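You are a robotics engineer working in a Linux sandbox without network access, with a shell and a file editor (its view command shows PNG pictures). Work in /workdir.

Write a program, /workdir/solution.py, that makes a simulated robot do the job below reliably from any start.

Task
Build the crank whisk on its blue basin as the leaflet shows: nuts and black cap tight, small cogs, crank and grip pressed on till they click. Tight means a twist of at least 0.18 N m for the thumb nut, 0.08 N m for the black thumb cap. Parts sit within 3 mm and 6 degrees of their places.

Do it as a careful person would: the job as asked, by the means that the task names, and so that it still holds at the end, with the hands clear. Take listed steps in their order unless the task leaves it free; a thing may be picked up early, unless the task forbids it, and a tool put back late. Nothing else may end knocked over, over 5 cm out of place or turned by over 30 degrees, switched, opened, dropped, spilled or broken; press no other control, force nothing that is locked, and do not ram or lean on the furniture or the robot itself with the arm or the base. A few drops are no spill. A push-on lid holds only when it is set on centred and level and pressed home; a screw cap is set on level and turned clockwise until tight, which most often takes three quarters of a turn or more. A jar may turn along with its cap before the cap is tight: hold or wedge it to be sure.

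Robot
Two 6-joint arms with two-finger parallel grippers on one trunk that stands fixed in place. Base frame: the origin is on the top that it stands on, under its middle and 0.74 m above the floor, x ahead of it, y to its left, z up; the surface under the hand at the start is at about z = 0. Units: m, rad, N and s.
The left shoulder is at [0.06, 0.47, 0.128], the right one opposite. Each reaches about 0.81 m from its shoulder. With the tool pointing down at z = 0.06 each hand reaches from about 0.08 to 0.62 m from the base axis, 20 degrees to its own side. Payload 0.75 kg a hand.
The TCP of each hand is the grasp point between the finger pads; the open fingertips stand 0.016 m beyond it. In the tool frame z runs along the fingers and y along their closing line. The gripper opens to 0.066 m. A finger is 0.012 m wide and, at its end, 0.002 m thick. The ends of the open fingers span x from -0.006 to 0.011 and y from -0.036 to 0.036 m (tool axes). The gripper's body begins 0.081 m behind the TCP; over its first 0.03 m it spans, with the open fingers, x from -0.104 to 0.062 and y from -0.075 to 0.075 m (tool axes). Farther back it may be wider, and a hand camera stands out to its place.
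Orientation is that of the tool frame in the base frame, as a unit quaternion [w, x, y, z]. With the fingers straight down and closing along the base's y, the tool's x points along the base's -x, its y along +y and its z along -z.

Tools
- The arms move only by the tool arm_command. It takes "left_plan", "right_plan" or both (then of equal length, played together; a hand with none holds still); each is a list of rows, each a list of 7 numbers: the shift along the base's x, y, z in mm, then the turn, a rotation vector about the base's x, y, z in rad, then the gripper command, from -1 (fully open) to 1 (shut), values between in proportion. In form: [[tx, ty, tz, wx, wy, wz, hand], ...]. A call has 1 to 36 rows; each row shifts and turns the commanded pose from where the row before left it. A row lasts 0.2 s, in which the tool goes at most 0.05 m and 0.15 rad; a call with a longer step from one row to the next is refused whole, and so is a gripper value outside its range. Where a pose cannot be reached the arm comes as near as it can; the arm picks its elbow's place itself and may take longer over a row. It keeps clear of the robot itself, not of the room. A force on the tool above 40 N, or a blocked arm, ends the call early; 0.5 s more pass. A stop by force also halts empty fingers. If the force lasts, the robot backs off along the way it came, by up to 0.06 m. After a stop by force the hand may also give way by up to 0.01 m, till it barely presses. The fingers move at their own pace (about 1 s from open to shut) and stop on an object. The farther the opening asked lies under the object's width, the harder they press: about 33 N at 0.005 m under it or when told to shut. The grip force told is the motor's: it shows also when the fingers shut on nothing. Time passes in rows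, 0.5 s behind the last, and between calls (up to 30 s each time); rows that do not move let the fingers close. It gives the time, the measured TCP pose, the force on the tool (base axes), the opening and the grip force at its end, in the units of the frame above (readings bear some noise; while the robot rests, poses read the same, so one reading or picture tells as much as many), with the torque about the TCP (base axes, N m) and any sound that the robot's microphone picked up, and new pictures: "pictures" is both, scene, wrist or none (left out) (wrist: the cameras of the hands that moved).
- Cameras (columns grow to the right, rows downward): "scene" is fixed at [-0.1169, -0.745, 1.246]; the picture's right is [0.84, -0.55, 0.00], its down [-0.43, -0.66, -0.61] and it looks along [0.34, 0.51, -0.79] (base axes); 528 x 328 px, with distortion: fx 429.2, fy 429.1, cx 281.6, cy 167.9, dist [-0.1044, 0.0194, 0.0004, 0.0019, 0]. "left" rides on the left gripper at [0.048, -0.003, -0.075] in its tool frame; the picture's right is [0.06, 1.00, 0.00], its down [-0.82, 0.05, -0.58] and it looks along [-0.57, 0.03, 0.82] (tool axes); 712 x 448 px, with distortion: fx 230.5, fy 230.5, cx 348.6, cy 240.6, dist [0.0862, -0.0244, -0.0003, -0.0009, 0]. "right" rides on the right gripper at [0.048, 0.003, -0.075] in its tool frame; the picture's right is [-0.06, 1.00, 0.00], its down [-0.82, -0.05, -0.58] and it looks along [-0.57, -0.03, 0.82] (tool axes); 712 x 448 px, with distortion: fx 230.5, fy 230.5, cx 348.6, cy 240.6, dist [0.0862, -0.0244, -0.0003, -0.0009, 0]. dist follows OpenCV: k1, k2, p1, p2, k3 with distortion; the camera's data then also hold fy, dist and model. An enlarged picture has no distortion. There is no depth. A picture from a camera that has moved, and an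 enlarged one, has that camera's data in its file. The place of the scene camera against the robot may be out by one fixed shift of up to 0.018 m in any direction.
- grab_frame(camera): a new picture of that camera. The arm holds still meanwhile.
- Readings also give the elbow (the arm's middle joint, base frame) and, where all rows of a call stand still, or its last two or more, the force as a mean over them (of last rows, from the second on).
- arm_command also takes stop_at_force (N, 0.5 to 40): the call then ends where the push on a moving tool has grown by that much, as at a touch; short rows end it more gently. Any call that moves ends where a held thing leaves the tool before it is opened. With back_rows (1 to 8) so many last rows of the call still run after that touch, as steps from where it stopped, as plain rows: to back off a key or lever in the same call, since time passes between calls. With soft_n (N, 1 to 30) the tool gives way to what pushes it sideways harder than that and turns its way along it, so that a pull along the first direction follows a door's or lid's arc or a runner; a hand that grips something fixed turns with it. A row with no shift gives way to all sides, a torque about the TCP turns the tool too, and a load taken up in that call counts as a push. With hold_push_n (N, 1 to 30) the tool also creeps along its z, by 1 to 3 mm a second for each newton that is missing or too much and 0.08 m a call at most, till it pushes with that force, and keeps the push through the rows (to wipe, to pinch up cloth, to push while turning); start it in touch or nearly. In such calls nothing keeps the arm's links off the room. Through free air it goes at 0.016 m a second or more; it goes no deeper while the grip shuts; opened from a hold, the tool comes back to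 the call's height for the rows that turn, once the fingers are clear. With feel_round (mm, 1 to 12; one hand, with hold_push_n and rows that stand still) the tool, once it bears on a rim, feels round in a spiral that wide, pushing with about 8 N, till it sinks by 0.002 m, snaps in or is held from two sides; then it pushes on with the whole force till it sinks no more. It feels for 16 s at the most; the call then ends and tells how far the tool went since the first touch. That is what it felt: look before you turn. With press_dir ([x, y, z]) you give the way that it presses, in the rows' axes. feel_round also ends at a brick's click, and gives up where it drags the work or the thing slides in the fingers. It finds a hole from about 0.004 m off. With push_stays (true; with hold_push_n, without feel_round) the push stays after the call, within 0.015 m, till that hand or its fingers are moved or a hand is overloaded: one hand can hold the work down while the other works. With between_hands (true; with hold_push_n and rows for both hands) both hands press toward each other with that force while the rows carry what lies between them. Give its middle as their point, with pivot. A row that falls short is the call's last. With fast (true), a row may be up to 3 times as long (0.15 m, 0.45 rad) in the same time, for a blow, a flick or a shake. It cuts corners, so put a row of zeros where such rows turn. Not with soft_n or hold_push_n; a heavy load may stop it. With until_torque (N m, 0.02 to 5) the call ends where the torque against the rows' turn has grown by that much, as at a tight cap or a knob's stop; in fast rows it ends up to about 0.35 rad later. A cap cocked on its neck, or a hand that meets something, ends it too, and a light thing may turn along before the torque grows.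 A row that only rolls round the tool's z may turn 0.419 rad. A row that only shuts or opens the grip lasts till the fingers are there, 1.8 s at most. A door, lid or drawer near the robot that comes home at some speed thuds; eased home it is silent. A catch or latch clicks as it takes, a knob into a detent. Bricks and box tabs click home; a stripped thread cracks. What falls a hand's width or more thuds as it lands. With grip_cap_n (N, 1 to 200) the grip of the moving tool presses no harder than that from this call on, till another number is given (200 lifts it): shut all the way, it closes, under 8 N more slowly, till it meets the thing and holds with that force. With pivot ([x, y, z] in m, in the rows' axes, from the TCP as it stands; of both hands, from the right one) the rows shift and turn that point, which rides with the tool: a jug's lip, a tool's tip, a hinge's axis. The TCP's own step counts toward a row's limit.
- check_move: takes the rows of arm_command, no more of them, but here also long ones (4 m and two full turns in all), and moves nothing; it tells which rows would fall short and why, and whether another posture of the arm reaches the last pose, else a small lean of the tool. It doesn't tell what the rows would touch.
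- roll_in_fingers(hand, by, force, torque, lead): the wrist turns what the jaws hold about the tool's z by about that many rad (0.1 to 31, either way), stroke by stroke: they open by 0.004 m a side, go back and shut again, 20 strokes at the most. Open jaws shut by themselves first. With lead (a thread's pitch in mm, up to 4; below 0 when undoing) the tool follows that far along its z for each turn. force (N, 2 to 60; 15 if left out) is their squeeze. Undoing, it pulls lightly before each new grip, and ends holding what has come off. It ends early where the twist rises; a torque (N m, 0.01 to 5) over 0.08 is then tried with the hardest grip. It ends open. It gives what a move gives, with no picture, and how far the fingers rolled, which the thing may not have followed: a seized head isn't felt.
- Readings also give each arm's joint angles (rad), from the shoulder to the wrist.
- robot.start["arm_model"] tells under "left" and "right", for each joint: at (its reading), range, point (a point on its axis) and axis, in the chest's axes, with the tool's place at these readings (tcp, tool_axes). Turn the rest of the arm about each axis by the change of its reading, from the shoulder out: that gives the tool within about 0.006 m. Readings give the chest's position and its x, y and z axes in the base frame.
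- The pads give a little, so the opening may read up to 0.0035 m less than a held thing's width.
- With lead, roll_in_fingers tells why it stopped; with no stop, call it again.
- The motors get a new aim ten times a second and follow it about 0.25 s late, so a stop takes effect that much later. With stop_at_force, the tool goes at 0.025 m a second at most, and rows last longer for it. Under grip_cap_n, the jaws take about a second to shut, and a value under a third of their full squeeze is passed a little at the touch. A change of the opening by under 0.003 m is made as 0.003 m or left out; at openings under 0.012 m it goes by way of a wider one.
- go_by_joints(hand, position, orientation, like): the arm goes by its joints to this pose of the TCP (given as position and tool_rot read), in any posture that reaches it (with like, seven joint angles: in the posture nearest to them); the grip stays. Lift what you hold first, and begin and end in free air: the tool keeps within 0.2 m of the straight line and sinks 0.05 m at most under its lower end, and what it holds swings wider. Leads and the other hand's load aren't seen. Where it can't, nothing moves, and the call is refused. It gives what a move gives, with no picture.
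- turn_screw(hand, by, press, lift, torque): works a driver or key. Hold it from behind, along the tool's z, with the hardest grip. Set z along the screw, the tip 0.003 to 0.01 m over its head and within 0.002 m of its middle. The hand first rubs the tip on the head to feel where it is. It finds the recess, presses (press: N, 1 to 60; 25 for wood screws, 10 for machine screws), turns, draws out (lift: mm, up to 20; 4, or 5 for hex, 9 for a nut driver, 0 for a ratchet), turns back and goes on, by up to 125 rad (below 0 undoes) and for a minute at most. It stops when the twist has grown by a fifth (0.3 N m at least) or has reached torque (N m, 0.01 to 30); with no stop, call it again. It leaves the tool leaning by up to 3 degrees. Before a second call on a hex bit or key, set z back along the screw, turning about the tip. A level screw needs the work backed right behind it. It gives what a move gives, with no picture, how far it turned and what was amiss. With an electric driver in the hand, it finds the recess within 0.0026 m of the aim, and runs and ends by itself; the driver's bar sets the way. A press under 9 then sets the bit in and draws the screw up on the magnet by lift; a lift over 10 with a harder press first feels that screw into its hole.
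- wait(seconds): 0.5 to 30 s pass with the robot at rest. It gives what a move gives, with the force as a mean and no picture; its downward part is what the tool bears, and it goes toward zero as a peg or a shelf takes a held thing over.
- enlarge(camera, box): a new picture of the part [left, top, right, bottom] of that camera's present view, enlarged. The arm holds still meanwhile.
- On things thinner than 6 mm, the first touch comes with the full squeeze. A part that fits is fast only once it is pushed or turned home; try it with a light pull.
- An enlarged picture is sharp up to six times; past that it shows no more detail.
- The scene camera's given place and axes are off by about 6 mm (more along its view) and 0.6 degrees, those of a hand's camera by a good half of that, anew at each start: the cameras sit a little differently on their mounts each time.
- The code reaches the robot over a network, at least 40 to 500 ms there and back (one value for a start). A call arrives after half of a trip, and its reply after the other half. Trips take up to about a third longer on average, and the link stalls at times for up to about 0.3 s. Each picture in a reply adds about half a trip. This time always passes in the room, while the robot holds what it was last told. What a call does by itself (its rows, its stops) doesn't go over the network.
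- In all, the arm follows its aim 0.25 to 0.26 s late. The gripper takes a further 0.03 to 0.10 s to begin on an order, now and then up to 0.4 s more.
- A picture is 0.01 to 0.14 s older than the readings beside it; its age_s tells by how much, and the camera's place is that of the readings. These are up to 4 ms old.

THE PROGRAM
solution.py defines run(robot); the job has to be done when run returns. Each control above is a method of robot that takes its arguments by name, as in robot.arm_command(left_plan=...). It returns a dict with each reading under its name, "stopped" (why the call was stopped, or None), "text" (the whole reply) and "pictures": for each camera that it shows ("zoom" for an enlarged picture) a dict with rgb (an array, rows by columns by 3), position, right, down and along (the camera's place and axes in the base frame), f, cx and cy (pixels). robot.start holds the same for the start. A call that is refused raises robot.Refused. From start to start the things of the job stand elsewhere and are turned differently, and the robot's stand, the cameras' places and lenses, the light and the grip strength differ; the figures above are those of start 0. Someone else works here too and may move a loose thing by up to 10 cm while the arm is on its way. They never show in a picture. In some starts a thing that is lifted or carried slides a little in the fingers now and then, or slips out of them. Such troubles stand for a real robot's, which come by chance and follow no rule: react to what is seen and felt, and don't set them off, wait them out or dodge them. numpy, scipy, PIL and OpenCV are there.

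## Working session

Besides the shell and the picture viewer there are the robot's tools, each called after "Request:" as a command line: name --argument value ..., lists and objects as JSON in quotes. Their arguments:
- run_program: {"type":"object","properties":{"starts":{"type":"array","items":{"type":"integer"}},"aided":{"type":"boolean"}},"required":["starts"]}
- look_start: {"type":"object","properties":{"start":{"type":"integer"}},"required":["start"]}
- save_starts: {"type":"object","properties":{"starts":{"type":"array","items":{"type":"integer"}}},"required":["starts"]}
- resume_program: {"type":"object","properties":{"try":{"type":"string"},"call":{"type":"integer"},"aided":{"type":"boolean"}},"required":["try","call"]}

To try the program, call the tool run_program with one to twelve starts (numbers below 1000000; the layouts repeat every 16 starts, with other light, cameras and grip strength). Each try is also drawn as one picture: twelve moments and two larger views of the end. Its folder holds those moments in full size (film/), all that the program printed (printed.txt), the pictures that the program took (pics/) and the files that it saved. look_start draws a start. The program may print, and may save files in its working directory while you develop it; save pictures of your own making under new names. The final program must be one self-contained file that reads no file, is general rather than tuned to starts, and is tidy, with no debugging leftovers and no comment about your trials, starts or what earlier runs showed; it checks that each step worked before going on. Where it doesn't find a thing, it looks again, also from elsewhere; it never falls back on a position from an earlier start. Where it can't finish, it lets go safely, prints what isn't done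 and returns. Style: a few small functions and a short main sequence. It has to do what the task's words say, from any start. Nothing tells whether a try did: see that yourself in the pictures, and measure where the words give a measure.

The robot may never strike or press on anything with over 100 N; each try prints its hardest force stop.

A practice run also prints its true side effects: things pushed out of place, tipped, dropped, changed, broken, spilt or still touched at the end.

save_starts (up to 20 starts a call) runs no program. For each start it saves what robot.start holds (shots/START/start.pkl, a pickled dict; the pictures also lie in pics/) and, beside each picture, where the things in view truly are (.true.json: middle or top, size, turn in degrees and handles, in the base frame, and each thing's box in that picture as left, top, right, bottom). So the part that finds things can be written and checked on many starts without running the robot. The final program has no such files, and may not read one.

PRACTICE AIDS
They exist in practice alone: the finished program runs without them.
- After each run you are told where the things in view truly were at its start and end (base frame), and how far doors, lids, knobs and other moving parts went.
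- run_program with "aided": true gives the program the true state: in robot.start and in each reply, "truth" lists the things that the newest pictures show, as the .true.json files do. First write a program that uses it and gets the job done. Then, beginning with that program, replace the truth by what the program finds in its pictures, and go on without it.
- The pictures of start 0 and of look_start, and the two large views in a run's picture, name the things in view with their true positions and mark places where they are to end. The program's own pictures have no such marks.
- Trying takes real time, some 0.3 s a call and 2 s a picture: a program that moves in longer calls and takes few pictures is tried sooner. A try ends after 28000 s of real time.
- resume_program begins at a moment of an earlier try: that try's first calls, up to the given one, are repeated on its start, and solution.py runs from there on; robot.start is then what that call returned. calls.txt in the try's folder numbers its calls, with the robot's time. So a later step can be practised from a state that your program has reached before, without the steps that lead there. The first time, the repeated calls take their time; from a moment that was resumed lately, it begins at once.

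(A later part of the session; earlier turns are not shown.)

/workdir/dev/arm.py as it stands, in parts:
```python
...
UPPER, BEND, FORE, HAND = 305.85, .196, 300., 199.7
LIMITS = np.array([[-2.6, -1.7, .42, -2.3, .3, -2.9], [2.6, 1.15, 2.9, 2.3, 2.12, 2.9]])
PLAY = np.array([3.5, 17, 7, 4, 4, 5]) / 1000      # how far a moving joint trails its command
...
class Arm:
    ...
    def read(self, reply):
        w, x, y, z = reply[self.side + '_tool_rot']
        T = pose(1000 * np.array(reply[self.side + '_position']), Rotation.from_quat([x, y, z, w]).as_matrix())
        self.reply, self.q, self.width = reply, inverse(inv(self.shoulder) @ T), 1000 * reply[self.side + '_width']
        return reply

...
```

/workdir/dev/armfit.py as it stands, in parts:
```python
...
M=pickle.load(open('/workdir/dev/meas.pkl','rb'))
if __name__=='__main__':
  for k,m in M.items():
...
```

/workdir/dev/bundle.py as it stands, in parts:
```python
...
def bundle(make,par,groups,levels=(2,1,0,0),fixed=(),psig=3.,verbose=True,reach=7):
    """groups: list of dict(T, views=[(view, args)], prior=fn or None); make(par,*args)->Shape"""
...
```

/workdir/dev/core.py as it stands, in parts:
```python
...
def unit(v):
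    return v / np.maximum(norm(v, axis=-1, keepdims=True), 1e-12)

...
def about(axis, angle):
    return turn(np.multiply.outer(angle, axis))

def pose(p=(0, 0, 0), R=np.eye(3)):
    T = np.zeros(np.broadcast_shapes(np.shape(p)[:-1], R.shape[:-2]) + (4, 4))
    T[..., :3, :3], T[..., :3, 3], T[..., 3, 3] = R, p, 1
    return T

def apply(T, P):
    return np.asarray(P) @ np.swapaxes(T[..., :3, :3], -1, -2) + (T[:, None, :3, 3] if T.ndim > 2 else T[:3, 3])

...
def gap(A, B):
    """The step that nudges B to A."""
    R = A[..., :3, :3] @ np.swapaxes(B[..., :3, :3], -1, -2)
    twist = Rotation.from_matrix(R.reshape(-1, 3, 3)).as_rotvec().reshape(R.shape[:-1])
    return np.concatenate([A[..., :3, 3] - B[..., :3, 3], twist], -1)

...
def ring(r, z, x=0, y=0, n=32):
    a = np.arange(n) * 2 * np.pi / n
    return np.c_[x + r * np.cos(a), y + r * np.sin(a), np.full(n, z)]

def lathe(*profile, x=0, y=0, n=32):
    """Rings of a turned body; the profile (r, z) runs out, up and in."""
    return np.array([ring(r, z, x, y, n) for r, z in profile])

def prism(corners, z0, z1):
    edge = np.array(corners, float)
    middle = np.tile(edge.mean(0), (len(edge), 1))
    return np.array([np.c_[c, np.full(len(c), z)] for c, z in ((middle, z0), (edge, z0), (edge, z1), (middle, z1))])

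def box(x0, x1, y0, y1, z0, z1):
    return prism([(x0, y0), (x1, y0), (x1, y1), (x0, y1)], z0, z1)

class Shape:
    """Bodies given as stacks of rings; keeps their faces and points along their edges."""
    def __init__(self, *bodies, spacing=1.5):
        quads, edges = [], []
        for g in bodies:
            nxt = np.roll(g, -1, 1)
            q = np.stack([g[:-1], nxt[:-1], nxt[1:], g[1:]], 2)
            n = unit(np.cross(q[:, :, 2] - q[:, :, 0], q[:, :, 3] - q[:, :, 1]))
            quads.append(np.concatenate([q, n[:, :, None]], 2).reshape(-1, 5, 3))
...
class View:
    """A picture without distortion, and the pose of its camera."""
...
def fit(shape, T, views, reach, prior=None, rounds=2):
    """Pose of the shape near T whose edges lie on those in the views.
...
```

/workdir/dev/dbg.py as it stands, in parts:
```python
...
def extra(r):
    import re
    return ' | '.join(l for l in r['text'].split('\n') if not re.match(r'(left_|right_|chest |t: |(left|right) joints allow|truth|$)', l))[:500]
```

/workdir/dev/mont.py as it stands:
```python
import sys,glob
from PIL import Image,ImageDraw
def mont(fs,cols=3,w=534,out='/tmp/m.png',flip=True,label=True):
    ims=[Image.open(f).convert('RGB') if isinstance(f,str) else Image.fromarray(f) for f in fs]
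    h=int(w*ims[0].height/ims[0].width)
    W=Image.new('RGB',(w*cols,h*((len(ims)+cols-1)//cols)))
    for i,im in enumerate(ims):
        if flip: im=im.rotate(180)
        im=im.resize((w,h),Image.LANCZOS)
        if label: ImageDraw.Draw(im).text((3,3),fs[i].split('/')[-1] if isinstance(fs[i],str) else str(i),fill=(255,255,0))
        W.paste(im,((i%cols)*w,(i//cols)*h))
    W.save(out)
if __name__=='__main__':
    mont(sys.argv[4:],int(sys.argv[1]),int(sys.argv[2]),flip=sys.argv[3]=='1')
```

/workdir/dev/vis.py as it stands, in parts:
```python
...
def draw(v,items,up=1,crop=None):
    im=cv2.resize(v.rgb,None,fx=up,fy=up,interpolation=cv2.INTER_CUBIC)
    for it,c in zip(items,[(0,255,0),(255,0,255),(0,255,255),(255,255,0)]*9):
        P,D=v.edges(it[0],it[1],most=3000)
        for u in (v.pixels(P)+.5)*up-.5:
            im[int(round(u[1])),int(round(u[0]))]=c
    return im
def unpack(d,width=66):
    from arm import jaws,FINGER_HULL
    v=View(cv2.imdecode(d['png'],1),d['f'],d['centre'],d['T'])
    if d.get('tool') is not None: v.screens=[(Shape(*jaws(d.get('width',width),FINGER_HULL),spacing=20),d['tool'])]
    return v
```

Request:
run_program --starts '[11,14,0]' --aided true

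```text
start 11: the program ran to its end; ended at 422 s after 236 calls; force stops 1, the hardest at 40 N; side effects: none; picture: runs/013_start11/film.png
truly, at the start (base frame, m): eared whisking basin middle [0.345, 0.0, 0.072], turned -90.0 degrees; whisk bridge middle [0.335, 0.3, 0.061], turned -90.0 degrees; wire beater middle [0.508, 0.133, 0.068], turned 120.0 degrees; wire beater middle [0.419, 0.278, 0.068], turned -122.0 degrees; splash guard middle [0.457, -0.225, 0.027], turned -90.0 degrees; splash guard middle [0.367, -0.225, 0.027], turned -90.0 degrees; drive cog middle [0.239, -0.16, 0.038], turned 132.0 degrees; cog housing middle [0.303, -0.39, 0.026], turned 68.0 degrees; small cog middle [0.239, -0.015, 0.022], turned -180.0 degrees; thumb nut middle [0.223, 0.077, 0.02], turned 79.0 degrees; small cog middle [0.191, -0.024, 0.022], turned 15.0 degrees; thumb nut middle [0.193, 0.188, 0.02], turned 57.0 degrees; crank arm middle [0.183, -0.24, 0.027], turned -97.0 degrees; black thumb cap middle [0.314, 0.158, 0.021], turned -67.0 degrees; crank grip middle [0.397, -0.415, 0.025], turned 21.0 degrees; whisk board middle [0.345, 0.0, 0.016], turned -90.0 degrees
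truly, at the end (base frame, m): eared whisking basin middle [0.345, 0.0, 0.072], turned -90.0 degrees; whisk bridge middle [0.335, 0.3, 0.061], turned -90.0 degrees; wire beater middle [0.508, 0.133, 0.068], turned 120.0 degrees; wire beater middle [0.419, 0.278, 0.068], turned -122.0 degrees; splash guard middle [0.457, -0.225, 0.027], turned -90.0 degrees; splash guard middle [0.367, -0.225, 0.027], turned -90.0 degrees; drive cog middle [0.239, -0.16, 0.038], turned 132.0 degrees; cog housing middle [0.303, -0.39, 0.026], turned 68.0 degrees; small cog middle [0.239, -0.015, 0.022], turned -180.0 degrees; thumb nut middle [0.223, 0.077, 0.02], turned 79.0 degrees; small cog middle [0.191, -0.024, 0.022], turned 15.0 degrees; thumb nut middle [0.193, 0.188, 0.02], turned 57.0 degrees; black thumb cap middle [0.314, 0.158, 0.021], turned -67.0 degrees; crank grip middle [0.397, -0.415, 0.025], turned 21.0 degrees

start 14: the program ran to its end; ended at 231 s after 126 calls; force stops 0; side effects: none; picture: runs/013_start14/film.png
truly, at the start (base frame, m): eared whisking basin middle [0.344, -0.004, 0.072], turned -90.0 degrees; whisk bridge middle [0.333, 0.296, 0.061], turned -90.0 degrees; wire beater middle [0.611, 0.027, 0.022], turned 92.0 degrees; wire beater middle [0.422, 0.273, 0.068], turned 87.0 degrees; splash guard middle [0.456, -0.229, 0.027], turned -90.0 degrees; splash guard middle [0.366, -0.229, 0.027], turned -90.0 degrees; drive cog middle [0.183, -0.098, 0.038], turned 104.0 degrees; cog housing middle [0.444, -0.417, 0.026], turned -76.0 degrees; small cog middle [0.151, 0.149, 0.012], turned -73.0 degrees; thumb nut middle [0.163, 0.337, 0.013], turned 77.0 degrees; small cog middle [0.216, -0.482, 0.013], turned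 0.0 degrees; thumb nut middle [0.186, 0.213, 0.02], turned -126.0 degrees; crank arm middle [0.218, -0.341, 0.027], turned -137.0 degrees; black thumb cap middle [0.265, 0.137, 0.021], turned 172.0 degrees; crank grip middle [0.339, -0.362, 0.024], turned 142.0 degrees; whisk board middle [0.344, -0.004, 0.016], turned -90.0 degrees
truly, at the end (base frame, m): eared whisking basin middle [0.344, -0.004, 0.072], turned -90.0 degrees; whisk bridge middle [0.333, 0.296, 0.061], turned -90.0 degrees; wire beater middle [0.611, 0.027, 0.022], turned 92.0 degrees; wire beater middle [0.422, 0.273, 0.068], turned 87.0 degrees; splash guard middle [0.456, -0.229, 0.027], turned -90.0 degrees; splash guard middle [0.366, -0.229, 0.027], turned -90.0 degrees; drive cog middle [0.183, -0.098, 0.038], turned 104.0 degrees; cog housing middle [0.444, -0.417, 0.026], turned -76.0 degrees; small cog middle [0.151, 0.149, 0.012], turned -73.0 degrees; thumb nut middle [0.163, 0.337, 0.013], turned 77.0 degrees; small cog middle [0.216, -0.482, 0.013], turned 0.0 degrees; thumb nut middle [0.186, 0.213, 0.02], turned -126.0 degrees; crank arm middle [0.218, -0.341, 0.027], turned -137.0 degrees; black thumb cap middle [0.265, 0.137, 0.021], turned 172.0 degrees; crank grip middle [0.339, -0.362, 0.024], turned 142.0 degrees

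start 0: the program ran to its end; ended at 413 s after 238 calls; force stops 0; side effects: none; picture: runs/013_start0/film.png
truly, at the start (base frame, m): eared whisking basin middle [0.345, 0.0, 0.072], turned -90.0 degrees; whisk bridge middle [0.335, 0.3, 0.061], turned -90.0 degrees; wire beater middle [0.504, 0.146, 0.068], turned 80.0 degrees; wire beater middle [0.473, 0.341, 0.068], turned 51.0 degrees; splash guard middle [0.457, -0.225, 0.027], turned -90.0 degrees; splash guard middle [0.198, -0.125, 0.027], turned -83.0 degrees; drive cog middle [0.384, -0.298, 0.038], turned -108.0 degrees; cog housing middle [0.459, -0.434, 0.026], turned 110.0 degrees; small cog middle [0.204, -0.021, 0.022], turned -89.0 degrees; thumb nut middle [0.267, 0.169, 0.02], turned -70.0 degrees; small cog middle [0.47, -0.334, 0.022], turned 143.0 degrees; thumb nut middle [0.215, 0.165, 0.02], turned -175.0 degrees; crank arm middle [0.223, -0.302, 0.027], turned 152.0 degrees; black thumb cap middle [0.236, 0.236, 0.021], turned -98.0 degrees; crank grip middle [0.309, -0.412, 0.025], turned 77.0 degrees; whisk board middle [0.345, 0.0, 0.016], turned -90.0 degrees
truly, at the end (base frame, m): eared whisking basin middle [0.345, 0.0, 0.072], turned -90.0 degrees; whisk bridge middle [0.335, 0.3, 0.061], turned -90.0 degrees; wire beater middle [0.504, 0.146, 0.068], turned 80.0 degrees; wire beater middle [0.473, 0.341, 0.068], turned 51.0 degrees; splash guard middle [0.457, -0.225, 0.027], turned -90.0 degrees; splash guard middle [0.198, -0.125, 0.027], turned -83.0 degrees; drive cog middle [0.384, -0.298, 0.038], turned -108.0 degrees; cog housing middle [0.459, -0.434, 0.026], turned 110.0 degrees; small cog middle [0.204, -0.021, 0.022], turned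 -89.0 degrees; thumb nut middle [0.267, 0.169, 0.02], turned -70.0 degrees; small cog middle [0.47, -0.334, 0.022], turned 143.0 degrees; thumb nut middle [0.215, 0.165, 0.02], turned -175.0 degrees; crank arm middle [0.223, -0.302, 0.027], turned 152.0 degrees; black thumb cap middle [0.236, 0.236, 0.021], turned -98.0 degrees; crank grip middle [0.309, -0.412, 0.025], turned 77.0 degrees
```

```bash
cd /workdir/runs; grep -v -E '\[k|sight|slack|off' 013_start*/log.txt | cut -c5-220; grep -h off 013_start11/log.txt | head -30 | tr '\n' ' '
```

```text
start0/log.txt:bench 0.75 [353.74 -17.06  -6.98]
start0/log.txt:errors [ 13.39 -26.16   1.98] [-0.08  0.1   1.21  0.01 -0.12  0.81 -1.74  1.48] [-0.    2.28  1.36] [-0.37 -0.06  0.15] [0.28 0.94 0.9  0.63 0.36 0.73 0.48 0.52 0.52 0.49 0.35]
start0/log.txt:bench 0.692 [344.97   3.86  -5.33]
start0/log.txt:errors [11.42 10.72  1.29] [ 0.01  0.51 -1.5  -0.39 -0.35  0.17  0.39 -1.4 ] [-1.45 -4.07  1.02] [-0.43 -0.36 -0.01] [0.55 0.31 0.23 0.25 0.39 0.13 0.2  0.33 0.38]
start0/log.txt:basin 340 89.8
start0/log.txt:bridge 365 129.9
start0/log.txt:beater 277 156.5
start0/log.txt:nut 152 179.7
start0/log.txt:cap 237 211.1
start0/log.txt:guard 258 244.7
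start0/log.txt:drive 306 274.4
start0/log.txt:housing 261 312.0
start0/log.txt:cog 190 341.1
start0/log.txt:crank 284 373.3
start0/log.txt:grip 311 408.3
start11/log.txt:bench 0.705 [338.72   5.01   9.41]
start11/log.txt:errors [20.54 -9.51  1.88] [-0.16 -0.18  2.93  0.04  0.1  -0.67  1.24  3.34] [-5.44 -1.06  8.  ] [-0.04  0.04 -0.04] [0.17 0.52 0.39 0.19 0.31 0.21 0.3  0.25 0.29 0.28 0.15]
start11/log.txt:bench 0.744 [338.78 -25.21  13.7 ]
start11/log.txt:errors [  4.36 -25.33   2.84] [ 0.47 -0.11 -0.25 -0.02  0.15  1.08  3.   -0.06] [-0.74 -0.3   1.37] [-0.2  -0.21  0.12] [0.34 0.31 0.32 0.3  0.38 0.29 0.49 0.17 0.3  0.27 0.44]
start11/log.txt:basin 332 102.8
start11/log.txt:bridge 368 141.2
start11/log.txt:    >> 168.3 stops so far: 1, the hardest at 40 N | stopped in row 9 (left hand): the force on the tool passed its limit at 40 N (the readings are from after the stop); the commanded pose is now the m
start11/log.txt:beater the arm was held up on its way
start11/log.txt:beater 296 168.3
start11/log.txt:    >> 174.7 stops so far: 1, the hardest at 40 N
start11/log.txt:    >> 176.9 stops so far: 1, the hardest at 40 N
start11/log.txt:    >> 179.5 stops so far: 1, the hardest at 40 N
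start11/log.txt:    >> 183.2 stops so far: 1, the hardest at 40 N
start11/log.txt:    >> 188.3 stops so far: 1, the hardest at 40 N
start11/log.txt:    >> 191.3 stops so far: 1, the hardest at 40 N
start11/log.txt:    >> 195.7 stops so far: 1, the hardest at 40 N
start11/log.txt:nut 182 195.7
start11/log.txt:    >> 204.0 stops so far: 1, the hardest at 40 N
start11/log.txt:    >> 205.4 stops so far: 1, the hardest at 40 N
start11/log.txt:    >> 207.7 stops so far: 1, the hardest at 40 N
start11/log.txt:    >> 214.1 stops so far: 1, the hardest at 40 N
start11/log.txt:    >> 216.1 stops so far: 1, the hardest at 40 N
start11/log.txt:    >> 218.7 stops so far: 1, the hardest at 40 N
start11/log.txt:    >> 221.1 stops so far: 1, the hardest at 40 N
start11/log.txt:    >> 224.7 stops so far: 1, the hardest at 40 N
start11/log.txt:cap 60 224.7
start11/log.txt:    >> 232.2 stops so far: 1, the hardest at 40 N
start11/log.txt:    >> 236.0 stops so far: 1, the hardest at 40 N
start11/log.txt:    >> 239.8 stops so far: 1, the hardest at 40 N
start11/log.txt:    >> 242.2 stops so far: 1, the hardest at 40 N
start11/log.txt:    >> 247.6 stops so far: 1, the hardest at 40 N
start11/log.txt:    >> 251.6 stops so far: 1, the hardest at 40 N
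start11/log.txt:    >> 254.8 stops so far: 1, the hardest at 40 N
start11/log.txt:    >> 260.7 stops so far: 1, the hardest at 40 N
start11/log.txt:guard 253 260.7
start11/log.txt:    >> 269.0 stops so far: 1, the hardest at 40 N
start11/log.txt:    >> 272.2 stops so far: 1, the hardest at 40 N
start11/log.txt:    >> 275.1 stops so far: 1, the hardest at 40 N
start11/log.txt:    >> 277.6 stops so far: 1, the hardest at 40 N
start11/log.txt:    >> 280.0 stops so far: 1, the hardest at 40 N
start11/log.txt:    >> 282.4 stops so far: 1, the hardest at 40 N
start11/log.txt:    >> 285.8 stops so far: 1, the hardest at 40 N
start11/log.txt:    >> 292.2 stops so far: 1, the hardest at 40 N
start11/log.txt:drive 303 292.2
start11/log.txt:    >> 300.4 stops so far: 1, the hardest at 40 N
start11/log.txt:    >> 303.6 stops so far: 1, the hardest at 40 N
start11/log.txt:    >> 310.4 stops so far: 1, the hardest at 40 N
start11/log.txt:    >> 312.9 stops so far: 1, the hardest at 40 N
start11/log.txt:    >> 318.2 stops so far: 1, the hardest at 40 N
start11/log.txt:    >> 320.5 stops so far: 1, the hardest at 40 N
start11/log.txt:    >> 324.4 stops so far: 1, the hardest at 40 N
start11/log.txt:housing 316 324.4
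start11/log.txt:    >> 332.7 stops so far: 1, the hardest at 40 N
start11/log.txt:    >> 335.8 stops so far: 1, the hardest at 40 N
start11/log.txt:    >> 338.2 stops so far: 1, the hardest at 40 N
start11/log.txt:    >> 340.3 stops so far: 1, the hardest at 40 N
start11/log.txt:    >> 345.9 stops so far: 1, the hardest at 40 N
start11/log.txt:    >> 349.9 stops so far: 1, the hardest at 40 N
start11/log.txt:    >> 353.9 stops so far: 1, the hardest at 40 N
start11/log.txt:    >> 357.9 stops so far: 1, the hardest at 40 N
start11/log.txt:cog 78 357.9
start11/log.txt:    >> 365.5 stops so far: 1, the hardest at 40 N
start11/log.txt:    >> 368.3 stops so far: 1, the hardest at 40 N
start11/log.txt:    >> 372.7 stops so far: 1, the hardest at 40 N
start11/log.txt:    >> 377.1 stops so far: 1, the hardest at 40 N
start11/log.txt:    >> 379.3 stops so far: 1, the hardest at 40 N
start11/log.txt:    >> 381.7 stops so far: 1, the hardest at 40 N
start11/log.txt:    >> 385.8 stops so far: 1, the hardest at 40 N
start11/log.txt:crank 290 385.8
start11/log.txt:    >> 394.0 stops so far: 1, the hardest at 40 N
start11/log.txt:    >> 395.1 stops so far: 1, the hardest at 40 N
start11/log.txt:    >> 397.7 stops so far: 1, the hardest at 40 N
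start11/log.txt:    >> 402.0 stops so far: 1, the hardest at 40 N
start11/log.txt:    >> 404.4 stops so far: 1, the hardest at 40 N
start11/log.txt:    >> 409.2 stops so far: 1, the hardest at 40 N
start11/log.txt:    >> 415.1 stops so far: 1, the hardest at 40 N
start11/log.txt:    >> 418.2 stops so far: 1, the hardest at 40 N
start11/log.txt:grip 288 418.2
start11/log.txt:    >> 421.8 stops so far: 1, the hardest at 40 N
start14/log.txt:bench 0.783 [322.24  12.11   3.91]
start14/log.txt:errors [-28.87  23.23   1.52] [-0.52 -0.15  0.2  -0.11  0.14 -4.77  0.96 -0.73] [-2.42  2.23  0.48] [-0.25 -0.24  0.24] [0.74 0.55 0.52 0.25 0.47 0.22 0.43 0.35 0.21 0.44 0.3 ]
start14/log.txt:bench 0.471 [346.47  20.72 -12.43]
start14/log.txt:bench 0.404 [323.41  23.46 -17.21]
start14/log.txt:bench 0.288 [ 426.12 -257.19    5.66]
start14/log.txt:bench 0.723 [353.68  24.32 -16.08]
start14/log.txt:errors [10.94 40.29  1.45] [ 0.22 -0.2  -2.01  0.28 -0.57 -0.06 -3.44 -2.73] [-2.5  -2.41  1.47] [0.1  0.05 0.4 ] [0.16 0.22 0.3  0.56 0.55 0.64 0.38 0.36 0.17 0.26 0.42]
start14/log.txt:beater 61 99.8
start14/log.txt:    >> 105.7 left hand out of reach, approached as far as the arm can: row 24 (row 24: joint 5 at its end (1 is at the shoulder); short by 0.012 m and 0.105 rad)
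start14/log.txt:cog the arm was held up on its way
start14/log.txt:cog the arm was held up on its way
start14/log.txt:cog 255 130.8
start14/log.txt:nut 192 168.1
start14/log.txt:cog 135 199.6
start14/log.txt:grip 311 226.9
  off [ -2.57  -3.45 -12.56]   off [4.89 2.42 1.74]   off [-4.42  1.39  3.69]   off [ 1.57  1.78 -3.5 ]   off [-2.33  3.87  4.89]   off [ 0.39 -0.15 -0.39]   off [ 3.75 -5.44  0.34]   off [0.75 4.28 8.64]   off [-1.1   1.17 -2.88]   off [ 4.38  2.75 -1.33]   off [-1.26 -1.71  7.5 ]   off [-0.69  0.5  -5.91]   off [-0.44  2.41  3.53]   off [-1.04 -0.77 -0.91]   off [  1.41  -0.14 -15.09]   off [ 0.13  1.63 -2.16]   off [0.58 0.65 9.41]   off [-2.6  -0.45 -0.6 ]   off [ 4.17  1.16 -0.66]   off [0.46 1.65 3.41]   off [-1.46  5.25  2.74]   off [ 0.75  1.06 -4.07]   off [ 0.37 -2.16  3.84]   off [ 1.26 -2.48 -4.92]   off [-0.56  1.94 -1.6 ]   off [0.74 2.55 7.38]   off [ 0.8   0.16 -5.09]   off [0.91 3.3  6.2 ]   off [2.54 0.66 1.56]   off [-2.    4.34 -1.03] 
```

```bash
cd /workdir/runs; sed -i "s/truth|\$)/truth|stops so far[^|]*N\$|\$)/" ../dev/dbg.py; sed -i 's/2.9, 2.3, 2.12, 2.9/2.82, 2.3, 2.05, 2.85/; s/.3, -2.9\]/.3, -2.85]/' ../dev/arm.py; grep -A1 -E 'sight left' 013_start0/log.txt | head -6; ls 013_start14/k | sed -n 11,16p; python ../dev/mont.py 2 712 1 013_start0/k/0013* 013_start0/k/0002* 013_start14/k/0012* 013_start14/k/0013*
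```

```text
sight left 0.38 [ 11.48 -12.31 -15.94  -1.55   1.93   0.99]
   [k13]
sight left 0.31 [ 0.22 -2.08  0.1   0.18  0.65 -0.12]
   [k14]
sight left 0.71 [ 4.14  0.89  1.56  0.37 -0.23  0.26]
   [k15]
0011_sight.jpg
0012_bench.jpg
0013_bench.jpg
0014_bench.jpg
0015_bench.jpg
0016_sight.jpg
```

View /tmp/m.png

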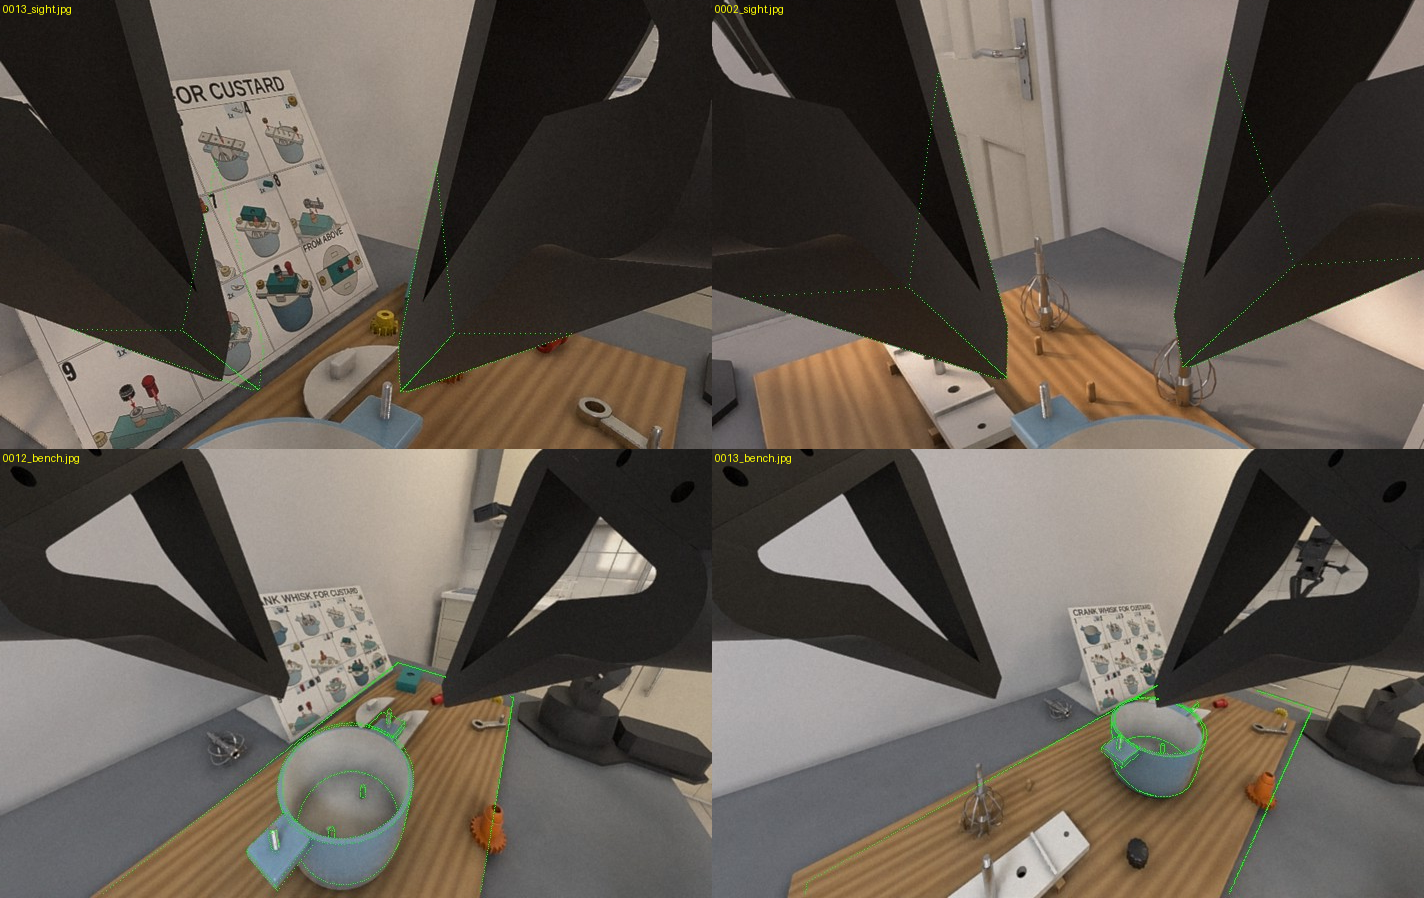

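```bash
cd /workdir/dev; cat >> vis.py <<'E'
import functools
@functools.lru_cache(9)
def loadviews(st): return pickle.load(open(f'/workdir/runs/013_start{st}/views.pkl','rb'))
def crop(v,c,r,size=440,items=()):
    """upright square crop round the point c"""
    e=unit(c-v.T[:3,3]); x=unit(np.cross(e,Z+.01*X)); y=np.cross(e,x); f=size/2/r*norm(c-v.T[:3,3])
    T=pose(v.T[:3,3],np.c_[x,y,e]); K=lambda f,c:np.array([[f,0,c[0]],[0,f,c[1]],[0,0,1]])
    Hm=K(f,[size/2]*2)@T[:3,:3].T@v.T[:3,:3]@inv(K(v.f,v.centre))
    w=View(cv2.warpPerspective(v.rgb,Hm,(size,size),flags=cv2.INTER_CUBIC),f,[size/2]*2,T,v.screens)
    w.rgb=(255*(w.rgb/255)**.75).astype(np.uint8)
    return draw(w,items)
E
cat > /tmp/a.py <<'E'
import sys; sys.path.insert(0,'/workdir/dev')
from vis import *
ims=[]
def low(st,n,k=2,i=None):
    D=[d for d in loadviews(st) if d['name']==n and not d.get('extra') and i in (None,d['i'])]
    return sorted(D,key=lambda d:unit(d['T'][:3,3]-d['c'])[2])[:k]
for st,n,k in ((0,'beater',2),(14,'beater',2),(0,'nut',1),(14,'nut',3),(0,'cap',1),(14,'cog',2),(0,'drive',1),(0,'crank',2),(0,'grip',2),(14,'grip',2),(0,'guard',2)):
    for d in low(st,n,k): ims.append(crop(unpack(d),d['c'],max(d['t']['size'])*560+2,360))
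mont(ims,5,360,flip=False)
E
python /tmp/a.py
```

```text
(no output)
```

View /tmp/m.png

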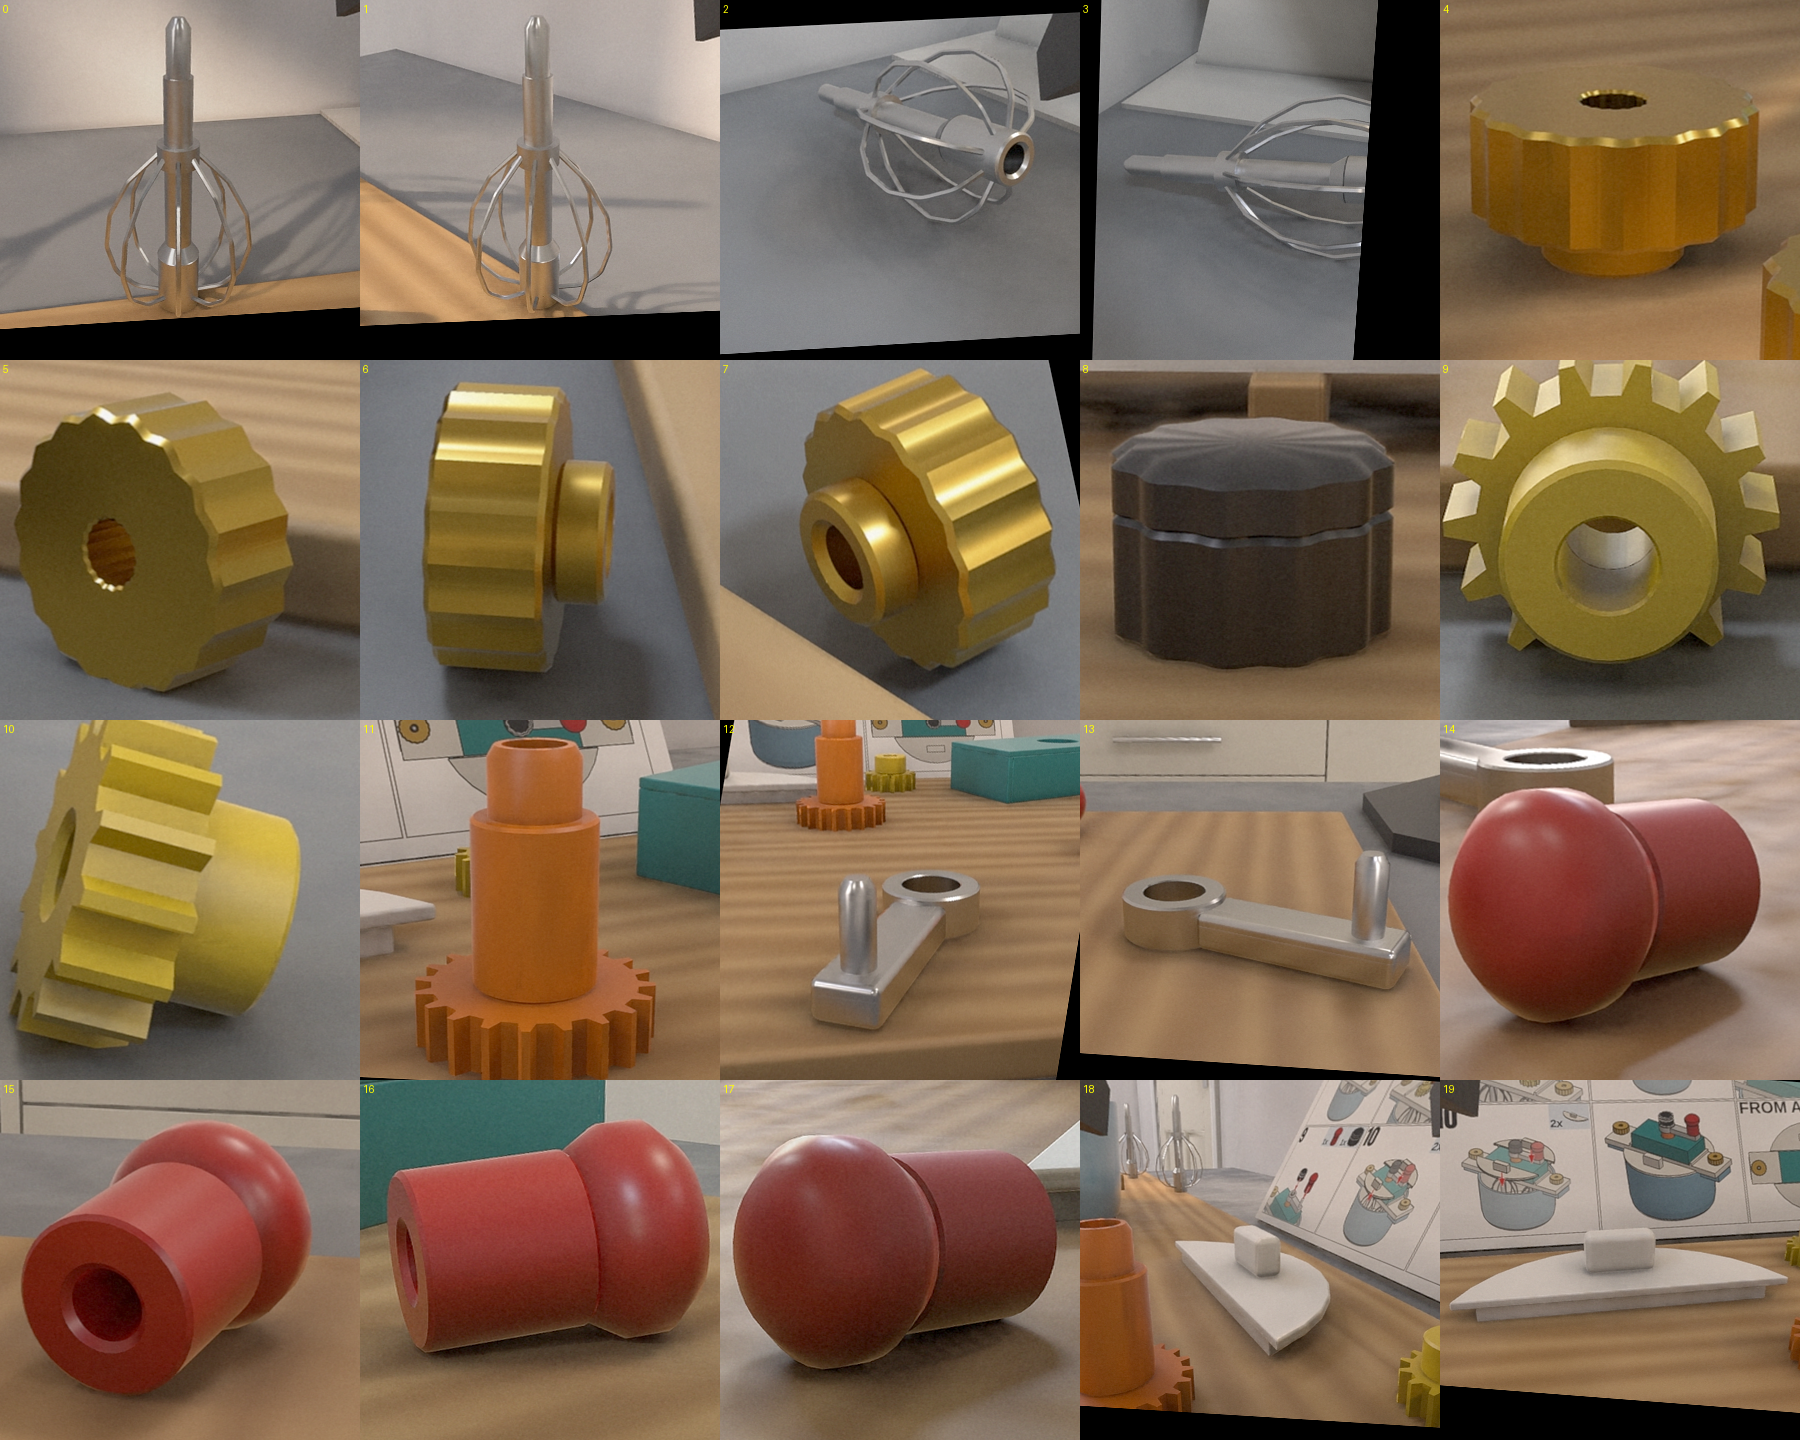

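```bash
cd /workdir/dev; python - <<'E'
s=open('core.py').read()
s=s.replace('''class Shape:''','''def star(count, *marks):
    """Corners of a toothed wheel; marks are (part of the pitch, radius)."""
    return [r * about(Z, 2 * np.pi * (k + part) / count)[:2, 0] for k in range(count) for part, r in marks]

def hole(r, z, x=0, y=0, under=False):
    return lathe((r, z), (0, z), x=x, y=y)[::-1 if under else 1]

def wire(r, *bends):
    """A round wire through these points (x, z)."""
    P = np.array([(x, 0, z) for x, z in bends])
    out = np.cross(Y, unit(np.gradient(P, axis=0)))
    return P[:, None] + ring(r, 0, n=11)[:, :2] @ np.stack([out, np.tile(Y, (len(P), 1))], 1)

class Shape:''')
open('core.py','w').write(s)
E
cat > shapes.py <<'E'
from bundle import *
from types import SimpleNamespace as N
def seg(r,x0,n=12):
    a=np.linspace(-1,1,n+1)*np.arccos(x0/r); return np.c_[r*np.cos(a),r*np.sin(a)]
M={}
M['beater']=(lambda p:[lathe((p.b,3),(p.b,1),(p.b+1,0),(p.rf,0),(p.rf,p.zf),(p.r,p.zk),(p.r,p.zc0),(p.rc,p.zc0),(p.rc,p.zc1),(p.r,p.zc1),(p.r,p.zs),(p.rt,p.zs),(p.rt,p.zt),(p.re,p.H),(0,p.H),n=24)]+
   [wire(p.w,(7,p.w0),(p.r1,p.z1),(p.r2,p.z2),(p.r3,p.z3),(p.r4,p.z4),(p.r5,p.z5),(6.5,p.w6))@about(Z,k*np.pi/4) for k in range(8)],
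   dict(b=4.3,rf=7.5,zf=20,r=5,zk=25,zc0=57,rc=7.5,zc1=64,zs=91,rt=4,zt=107,re=2,H=112,w=.8,w0=3,r1=16,z1=3,r2=24,z2=10,r3=27.3,z3=21,r4=26,z4=34,r5=19,z5=48,w6=60),8)
M['cog']=(lambda p:[prism(star(14,(-p.a/10,p.root),(-p.b/10,p.tip),(p.b/10,p.tip),(p.a/10,p.root)),0,p.h),lathe((p.r,p.h),(p.r,p.H-.6),(p.r-.6,p.H),(p.bore,p.H),(p.bore,p.h)),hole(p.bu,0,under=True)],
   dict(a=2.8,b=1.2,root=10.3,tip=13,h=10,r=8.5,H=20,bore=4.2,bu=4.2),14)
M['drive']=(lambda p:[prism(star(20,(-p.a/10,p.root),(-p.b/10,p.tip),(p.b/10,p.tip),(p.a/10,p.root)),0,p.h),lathe((p.r,p.h),(p.r,p.zs-.6),(p.r-.6,p.zs),(p.rt,p.zs),(p.rt,p.zt),(p.re,p.H),(p.bore,p.H),(p.bore,p.h))],
   dict(a=2.8,b=1.2,root=16.5,tip=19,h=10,r=10,zs=40,rt=7.5,zt=50,re=6.5,H=52,bore=5.3),20)
M['nut']=(lambda p:[prism(star(18,(0,p.tip),(.5,p.root)),p.h,p.H),lathe((p.bu,0),(p.r-.5,0),(p.r,.5),(p.r,p.h)),hole(p.bore,p.H)],
   dict(tip=14,root=13.3,h=5,H=16,r=7,bu=3.8,bore=3.1),18)
M['cap']=(lambda p:[prism(star(12,(0,p.tip),(.25,p.mid),(.5,p.root),(.75,p.mid)),0,p.H)],dict(tip=13.5,mid=13,root=12.5,H=17.5),12)
M['grip']=(lambda p:[lathe((p.b,6),(p.b,.6),(p.b+.6,0),(p.r-.7,0),(p.r,.7),(p.r,p.z0),(p.r1,p.z1),(p.r2,p.z2),(p.r3,p.z3),(p.r4,p.z4),(0,p.H))],
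   dict(b=4.2,r=11,z0=22,r1=12.5,z1=24,r2=13.5,z2=27,r3=12,z3=32,r4=7,z4=35,H=36),1)
M['crank']=(lambda p:[lathe((p.b,0),(p.r,0),(p.r,p.h),(p.b,p.h),(p.b,0)),box(12,p.L,-p.w,p.w,p.z0,p.t),lathe((p.pr,p.t),(p.pr,p.pz),(p.pe,p.H),(0,p.H),x=p.px,n=16)],
   dict(b=8.2,r=14,h=10,L=64,w=8,z0=0,t=8,pr=4,pz=27,pe=2.5,H=30,px=55),1)
M['guard']=(lambda p:[prism(seg(p.R,29),p.z0,p.z1),prism(seg(p.r,p.x0),0,p.z0),box(p.h0,p.h1,-p.w,p.w,p.z1,p.H)],
   dict(R=79,z0=8,z1=12,r=72,x0=31,h0=46,h1=58,w=15,H=29),1)
M['housing']=(lambda p:[box(-p.w,p.w,-p.L,p.L,0,p.H),hole(p.b,p.H)],dict(w=28,L=58,H=28,b=12),1)
M['bridge']=(lambda p:[box(-p.w,p.w,-p.L,p.L,0,p.t),lathe((p.r,p.t),(p.r,p.zs),(p.rt,p.zs),(p.rt,p.H-2),(1.5,p.H),(0,p.H),n=16)]+
   [b for s in (1,-1) for b in (box(-p.rw,p.rw,*sorted((s*p.r0,s*p.r1)),p.t,p.rh),hole(p.hs,p.t,y=s*p.ys),hole(p.hb,p.t,y=s*p.yb))],
   dict(w=28,L=112,t=10,r=5,zs=62,rt=3,H=74,rw=28,r0=59.5,r1=62.5,rh=14,hs=3.6,ys=98,hb=5.4,yb=32),1)
CEN=dict(beater=[0,0,56],cog=[0,0,10],drive=[0,0,26],nut=[0,0,8],cap=[0,0,9],grip=[0,0,18],crank=[25,0,15],guard=[54,0,14.5],housing=[0,0,14],bridge=[0,0,37])
def near(T0,mm,rad): return lambda T: gap(T,T0)/np.repeat([mm,rad],3)
def make(n): return lambda par: Shape(*M[n][0](N(**par)),spacing=1 if n in('bridge','guard','housing','beater') else .5)
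def groups(n,par,sts=(0,11,14)):
    S=make(n)(par); G=[]
    for st in sts:
        for i in {d['i'] for d in loadviews(st) if d['name']==n}:
            D=[d for d in loadviews(st) if d['i']==i]; V=[unpack(d) for d in D]; t=D[0]['t']; best=[]
            if t['tilt']>10: Rs=[about(Z,a)@about(Y,np.radians(t['tilt']))@about(Z,b) for a in np.arange(12)*np.pi/6 for b in (0,)]
            elif M[n][2]>1: Rs=[about(Z,a) for a in np.arange(4)*np.pi/2/M[n][2]]
            else: Rs=[about(Z,np.radians(t['yaw']+a)) for a in (0,90,180,270)]
            for R in Rs:
                T=pose(D[0]['c'],R)@pose(-np.array(CEN[n])); best.append(fit(S,T,V[::2],6,near(T,3,.15)))
            T=max(best,key=lambda f:f[1])[0]
            T,sc,_=max((fit(S,T@pose(R=about(Z,a)),V,2) for a in np.arange(4)*np.pi/2/M[n][2]),key=lambda f:f[1])
            print(n,st,round(sc,2),T[:3,3],T[:3,2],(apply(T,CEN[n])-D[0]['c']))
            G+=[dict(T=T,views=[(v,())],prior=near(T,.6,.008),c=D[0]['c'],size=max(t['size'])*560+2) for v in V]
    return G
if __name__=='__main__':
    ims=[]
    for n in sys.argv[1:]:
        par=M[n][1]; G=groups(n,par)
        par=bundle(make(n),par,G,levels=(1,1,0,0,0),psig=1.5)
        pickle.dump((par,G),open(f'/tmp/shape_{n}.pkl','wb'),protocol=4) if 0 else pickle.dump(par,open(f'/tmp/shape_{n}.pkl','wb'))
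        S=make(n)(par); G.sort(key=lambda g:unit(g['views'][0][0].T[:3,3]-g['c'])[2])
        for g in (G[0],G[len(G)//2],G[-1]): ims.append(crop(g['views'][0][0],g['c'],g['size'],440,[(S,g['T'])]))
    mont(ims,3 if len(ims)<7 else 4,440,flip=False)
E
sed -i 's/lambda T: gap(T,T0)/lambda T: gap(T,T0)/' shapes.py; time OMP_NUM_THREADS=1 python shapes.py cog drive nut cap
```

```text
cog 0 0.23 [-140.13  -22.06   13.  ] [-0.06  0.05  1.  ] [ 0.27 -0.57  0.97]
cog 11 0.17 [-104.29  -14.64   12.77] [-0.06 -0.03  1.  ] [1.08 0.02 0.74]
cog 14 0.29 [-128.05 -468.9    15.59] [ 0.01 -1.    0.01] [ 0.05 -0.9   2.64]
cog 14 0.21 [-184.02  150.6    13.3 ] [-0.96  0.18 -0.21] [-0.64 -0.61 -0.78]
a=2.44(0.02) b=2.22(0.01) root=11.36(0.02) tip=12.64(0.01) h=10.25(0.02) r=9.50(0.01) H=20.07(0.03) bore=4.28(0.02) bu=5.30(0.04) | score [0.12 0.36 0.37 0.3  0.27 0.37 0.32 0.31 0.23 0.3  0.3  0.32 0.26 0.29 0.45 0.42]
drive 0 0.3 [  38.98 -299.82   12.4 ] [-0.    0.02  1.  ] [-0.13 -1.36  0.4 ]
drive 11 0.26 [-104.99 -161.25   13.  ] [-0.02  0.01  1.  ] [ 0.56 -1.05  1.  ]
a=2.60(0.04) b=2.22(0.03) root=18.41(0.03) tip=19.23(0.03) h=10.11(0.06) r=10.96(0.02) zs=39.96(0.07) rt=7.94(0.03) zt=49.87(0.23) re=6.86(0.03) H=52.03(0.07) bore=5.46(0.03) | score [0.62 0.68 0.68 0.62 0.61 0.6  0.39 0.53 0.53 0.55 0.55 0.63 0.51 0.51]
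nut 0 0.38 [-78.18 169.62  12.36] [ 0.01 -0.01  1.  ] [-0.12  0.53  0.36]
nut 11 0.36 [-121.71   78.33   12.24] [-0.01 -0.01  1.  ] [0.23 1.21 0.24]
nut 14 0.31 [-173.62  339.05   13.83] [-0.97  0.25  0.01] [-0.36  0.07  0.95]
tip=14.04(0.01) root=13.28(0.02) h=5.61(0.02) H=15.50(0.03) r=6.95(0.02) bu=4.37(0.04) bore=3.29(0.02) | score [0.6  0.78 0.69 0.79 0.75 0.77 0.77 0.68 0.76 0.8  0.79 0.75 0.73 0.52 0.52 0.67]
cap 0 0.38 [-109.22  236.34   11.48] [ 0. -0.  1.] [-0.19  0.3  -0.52]
cap 11 0.36 [-31.68 158.66  11.52] [0.   0.02 1.  ] [-0.63  0.83 -0.48]
tip=13.60(0.02) mid=13.10(0.02) root=12.51(0.03) H=16.36(0.03) | score [0.53 0.46 0.62 0.67 0.69 0.77 0.63 0.51 0.54 0.6  0.6  0.5  0.67 0.54]
real	0m17.196s
user	0m16.692s
sys	0m0.424s
```

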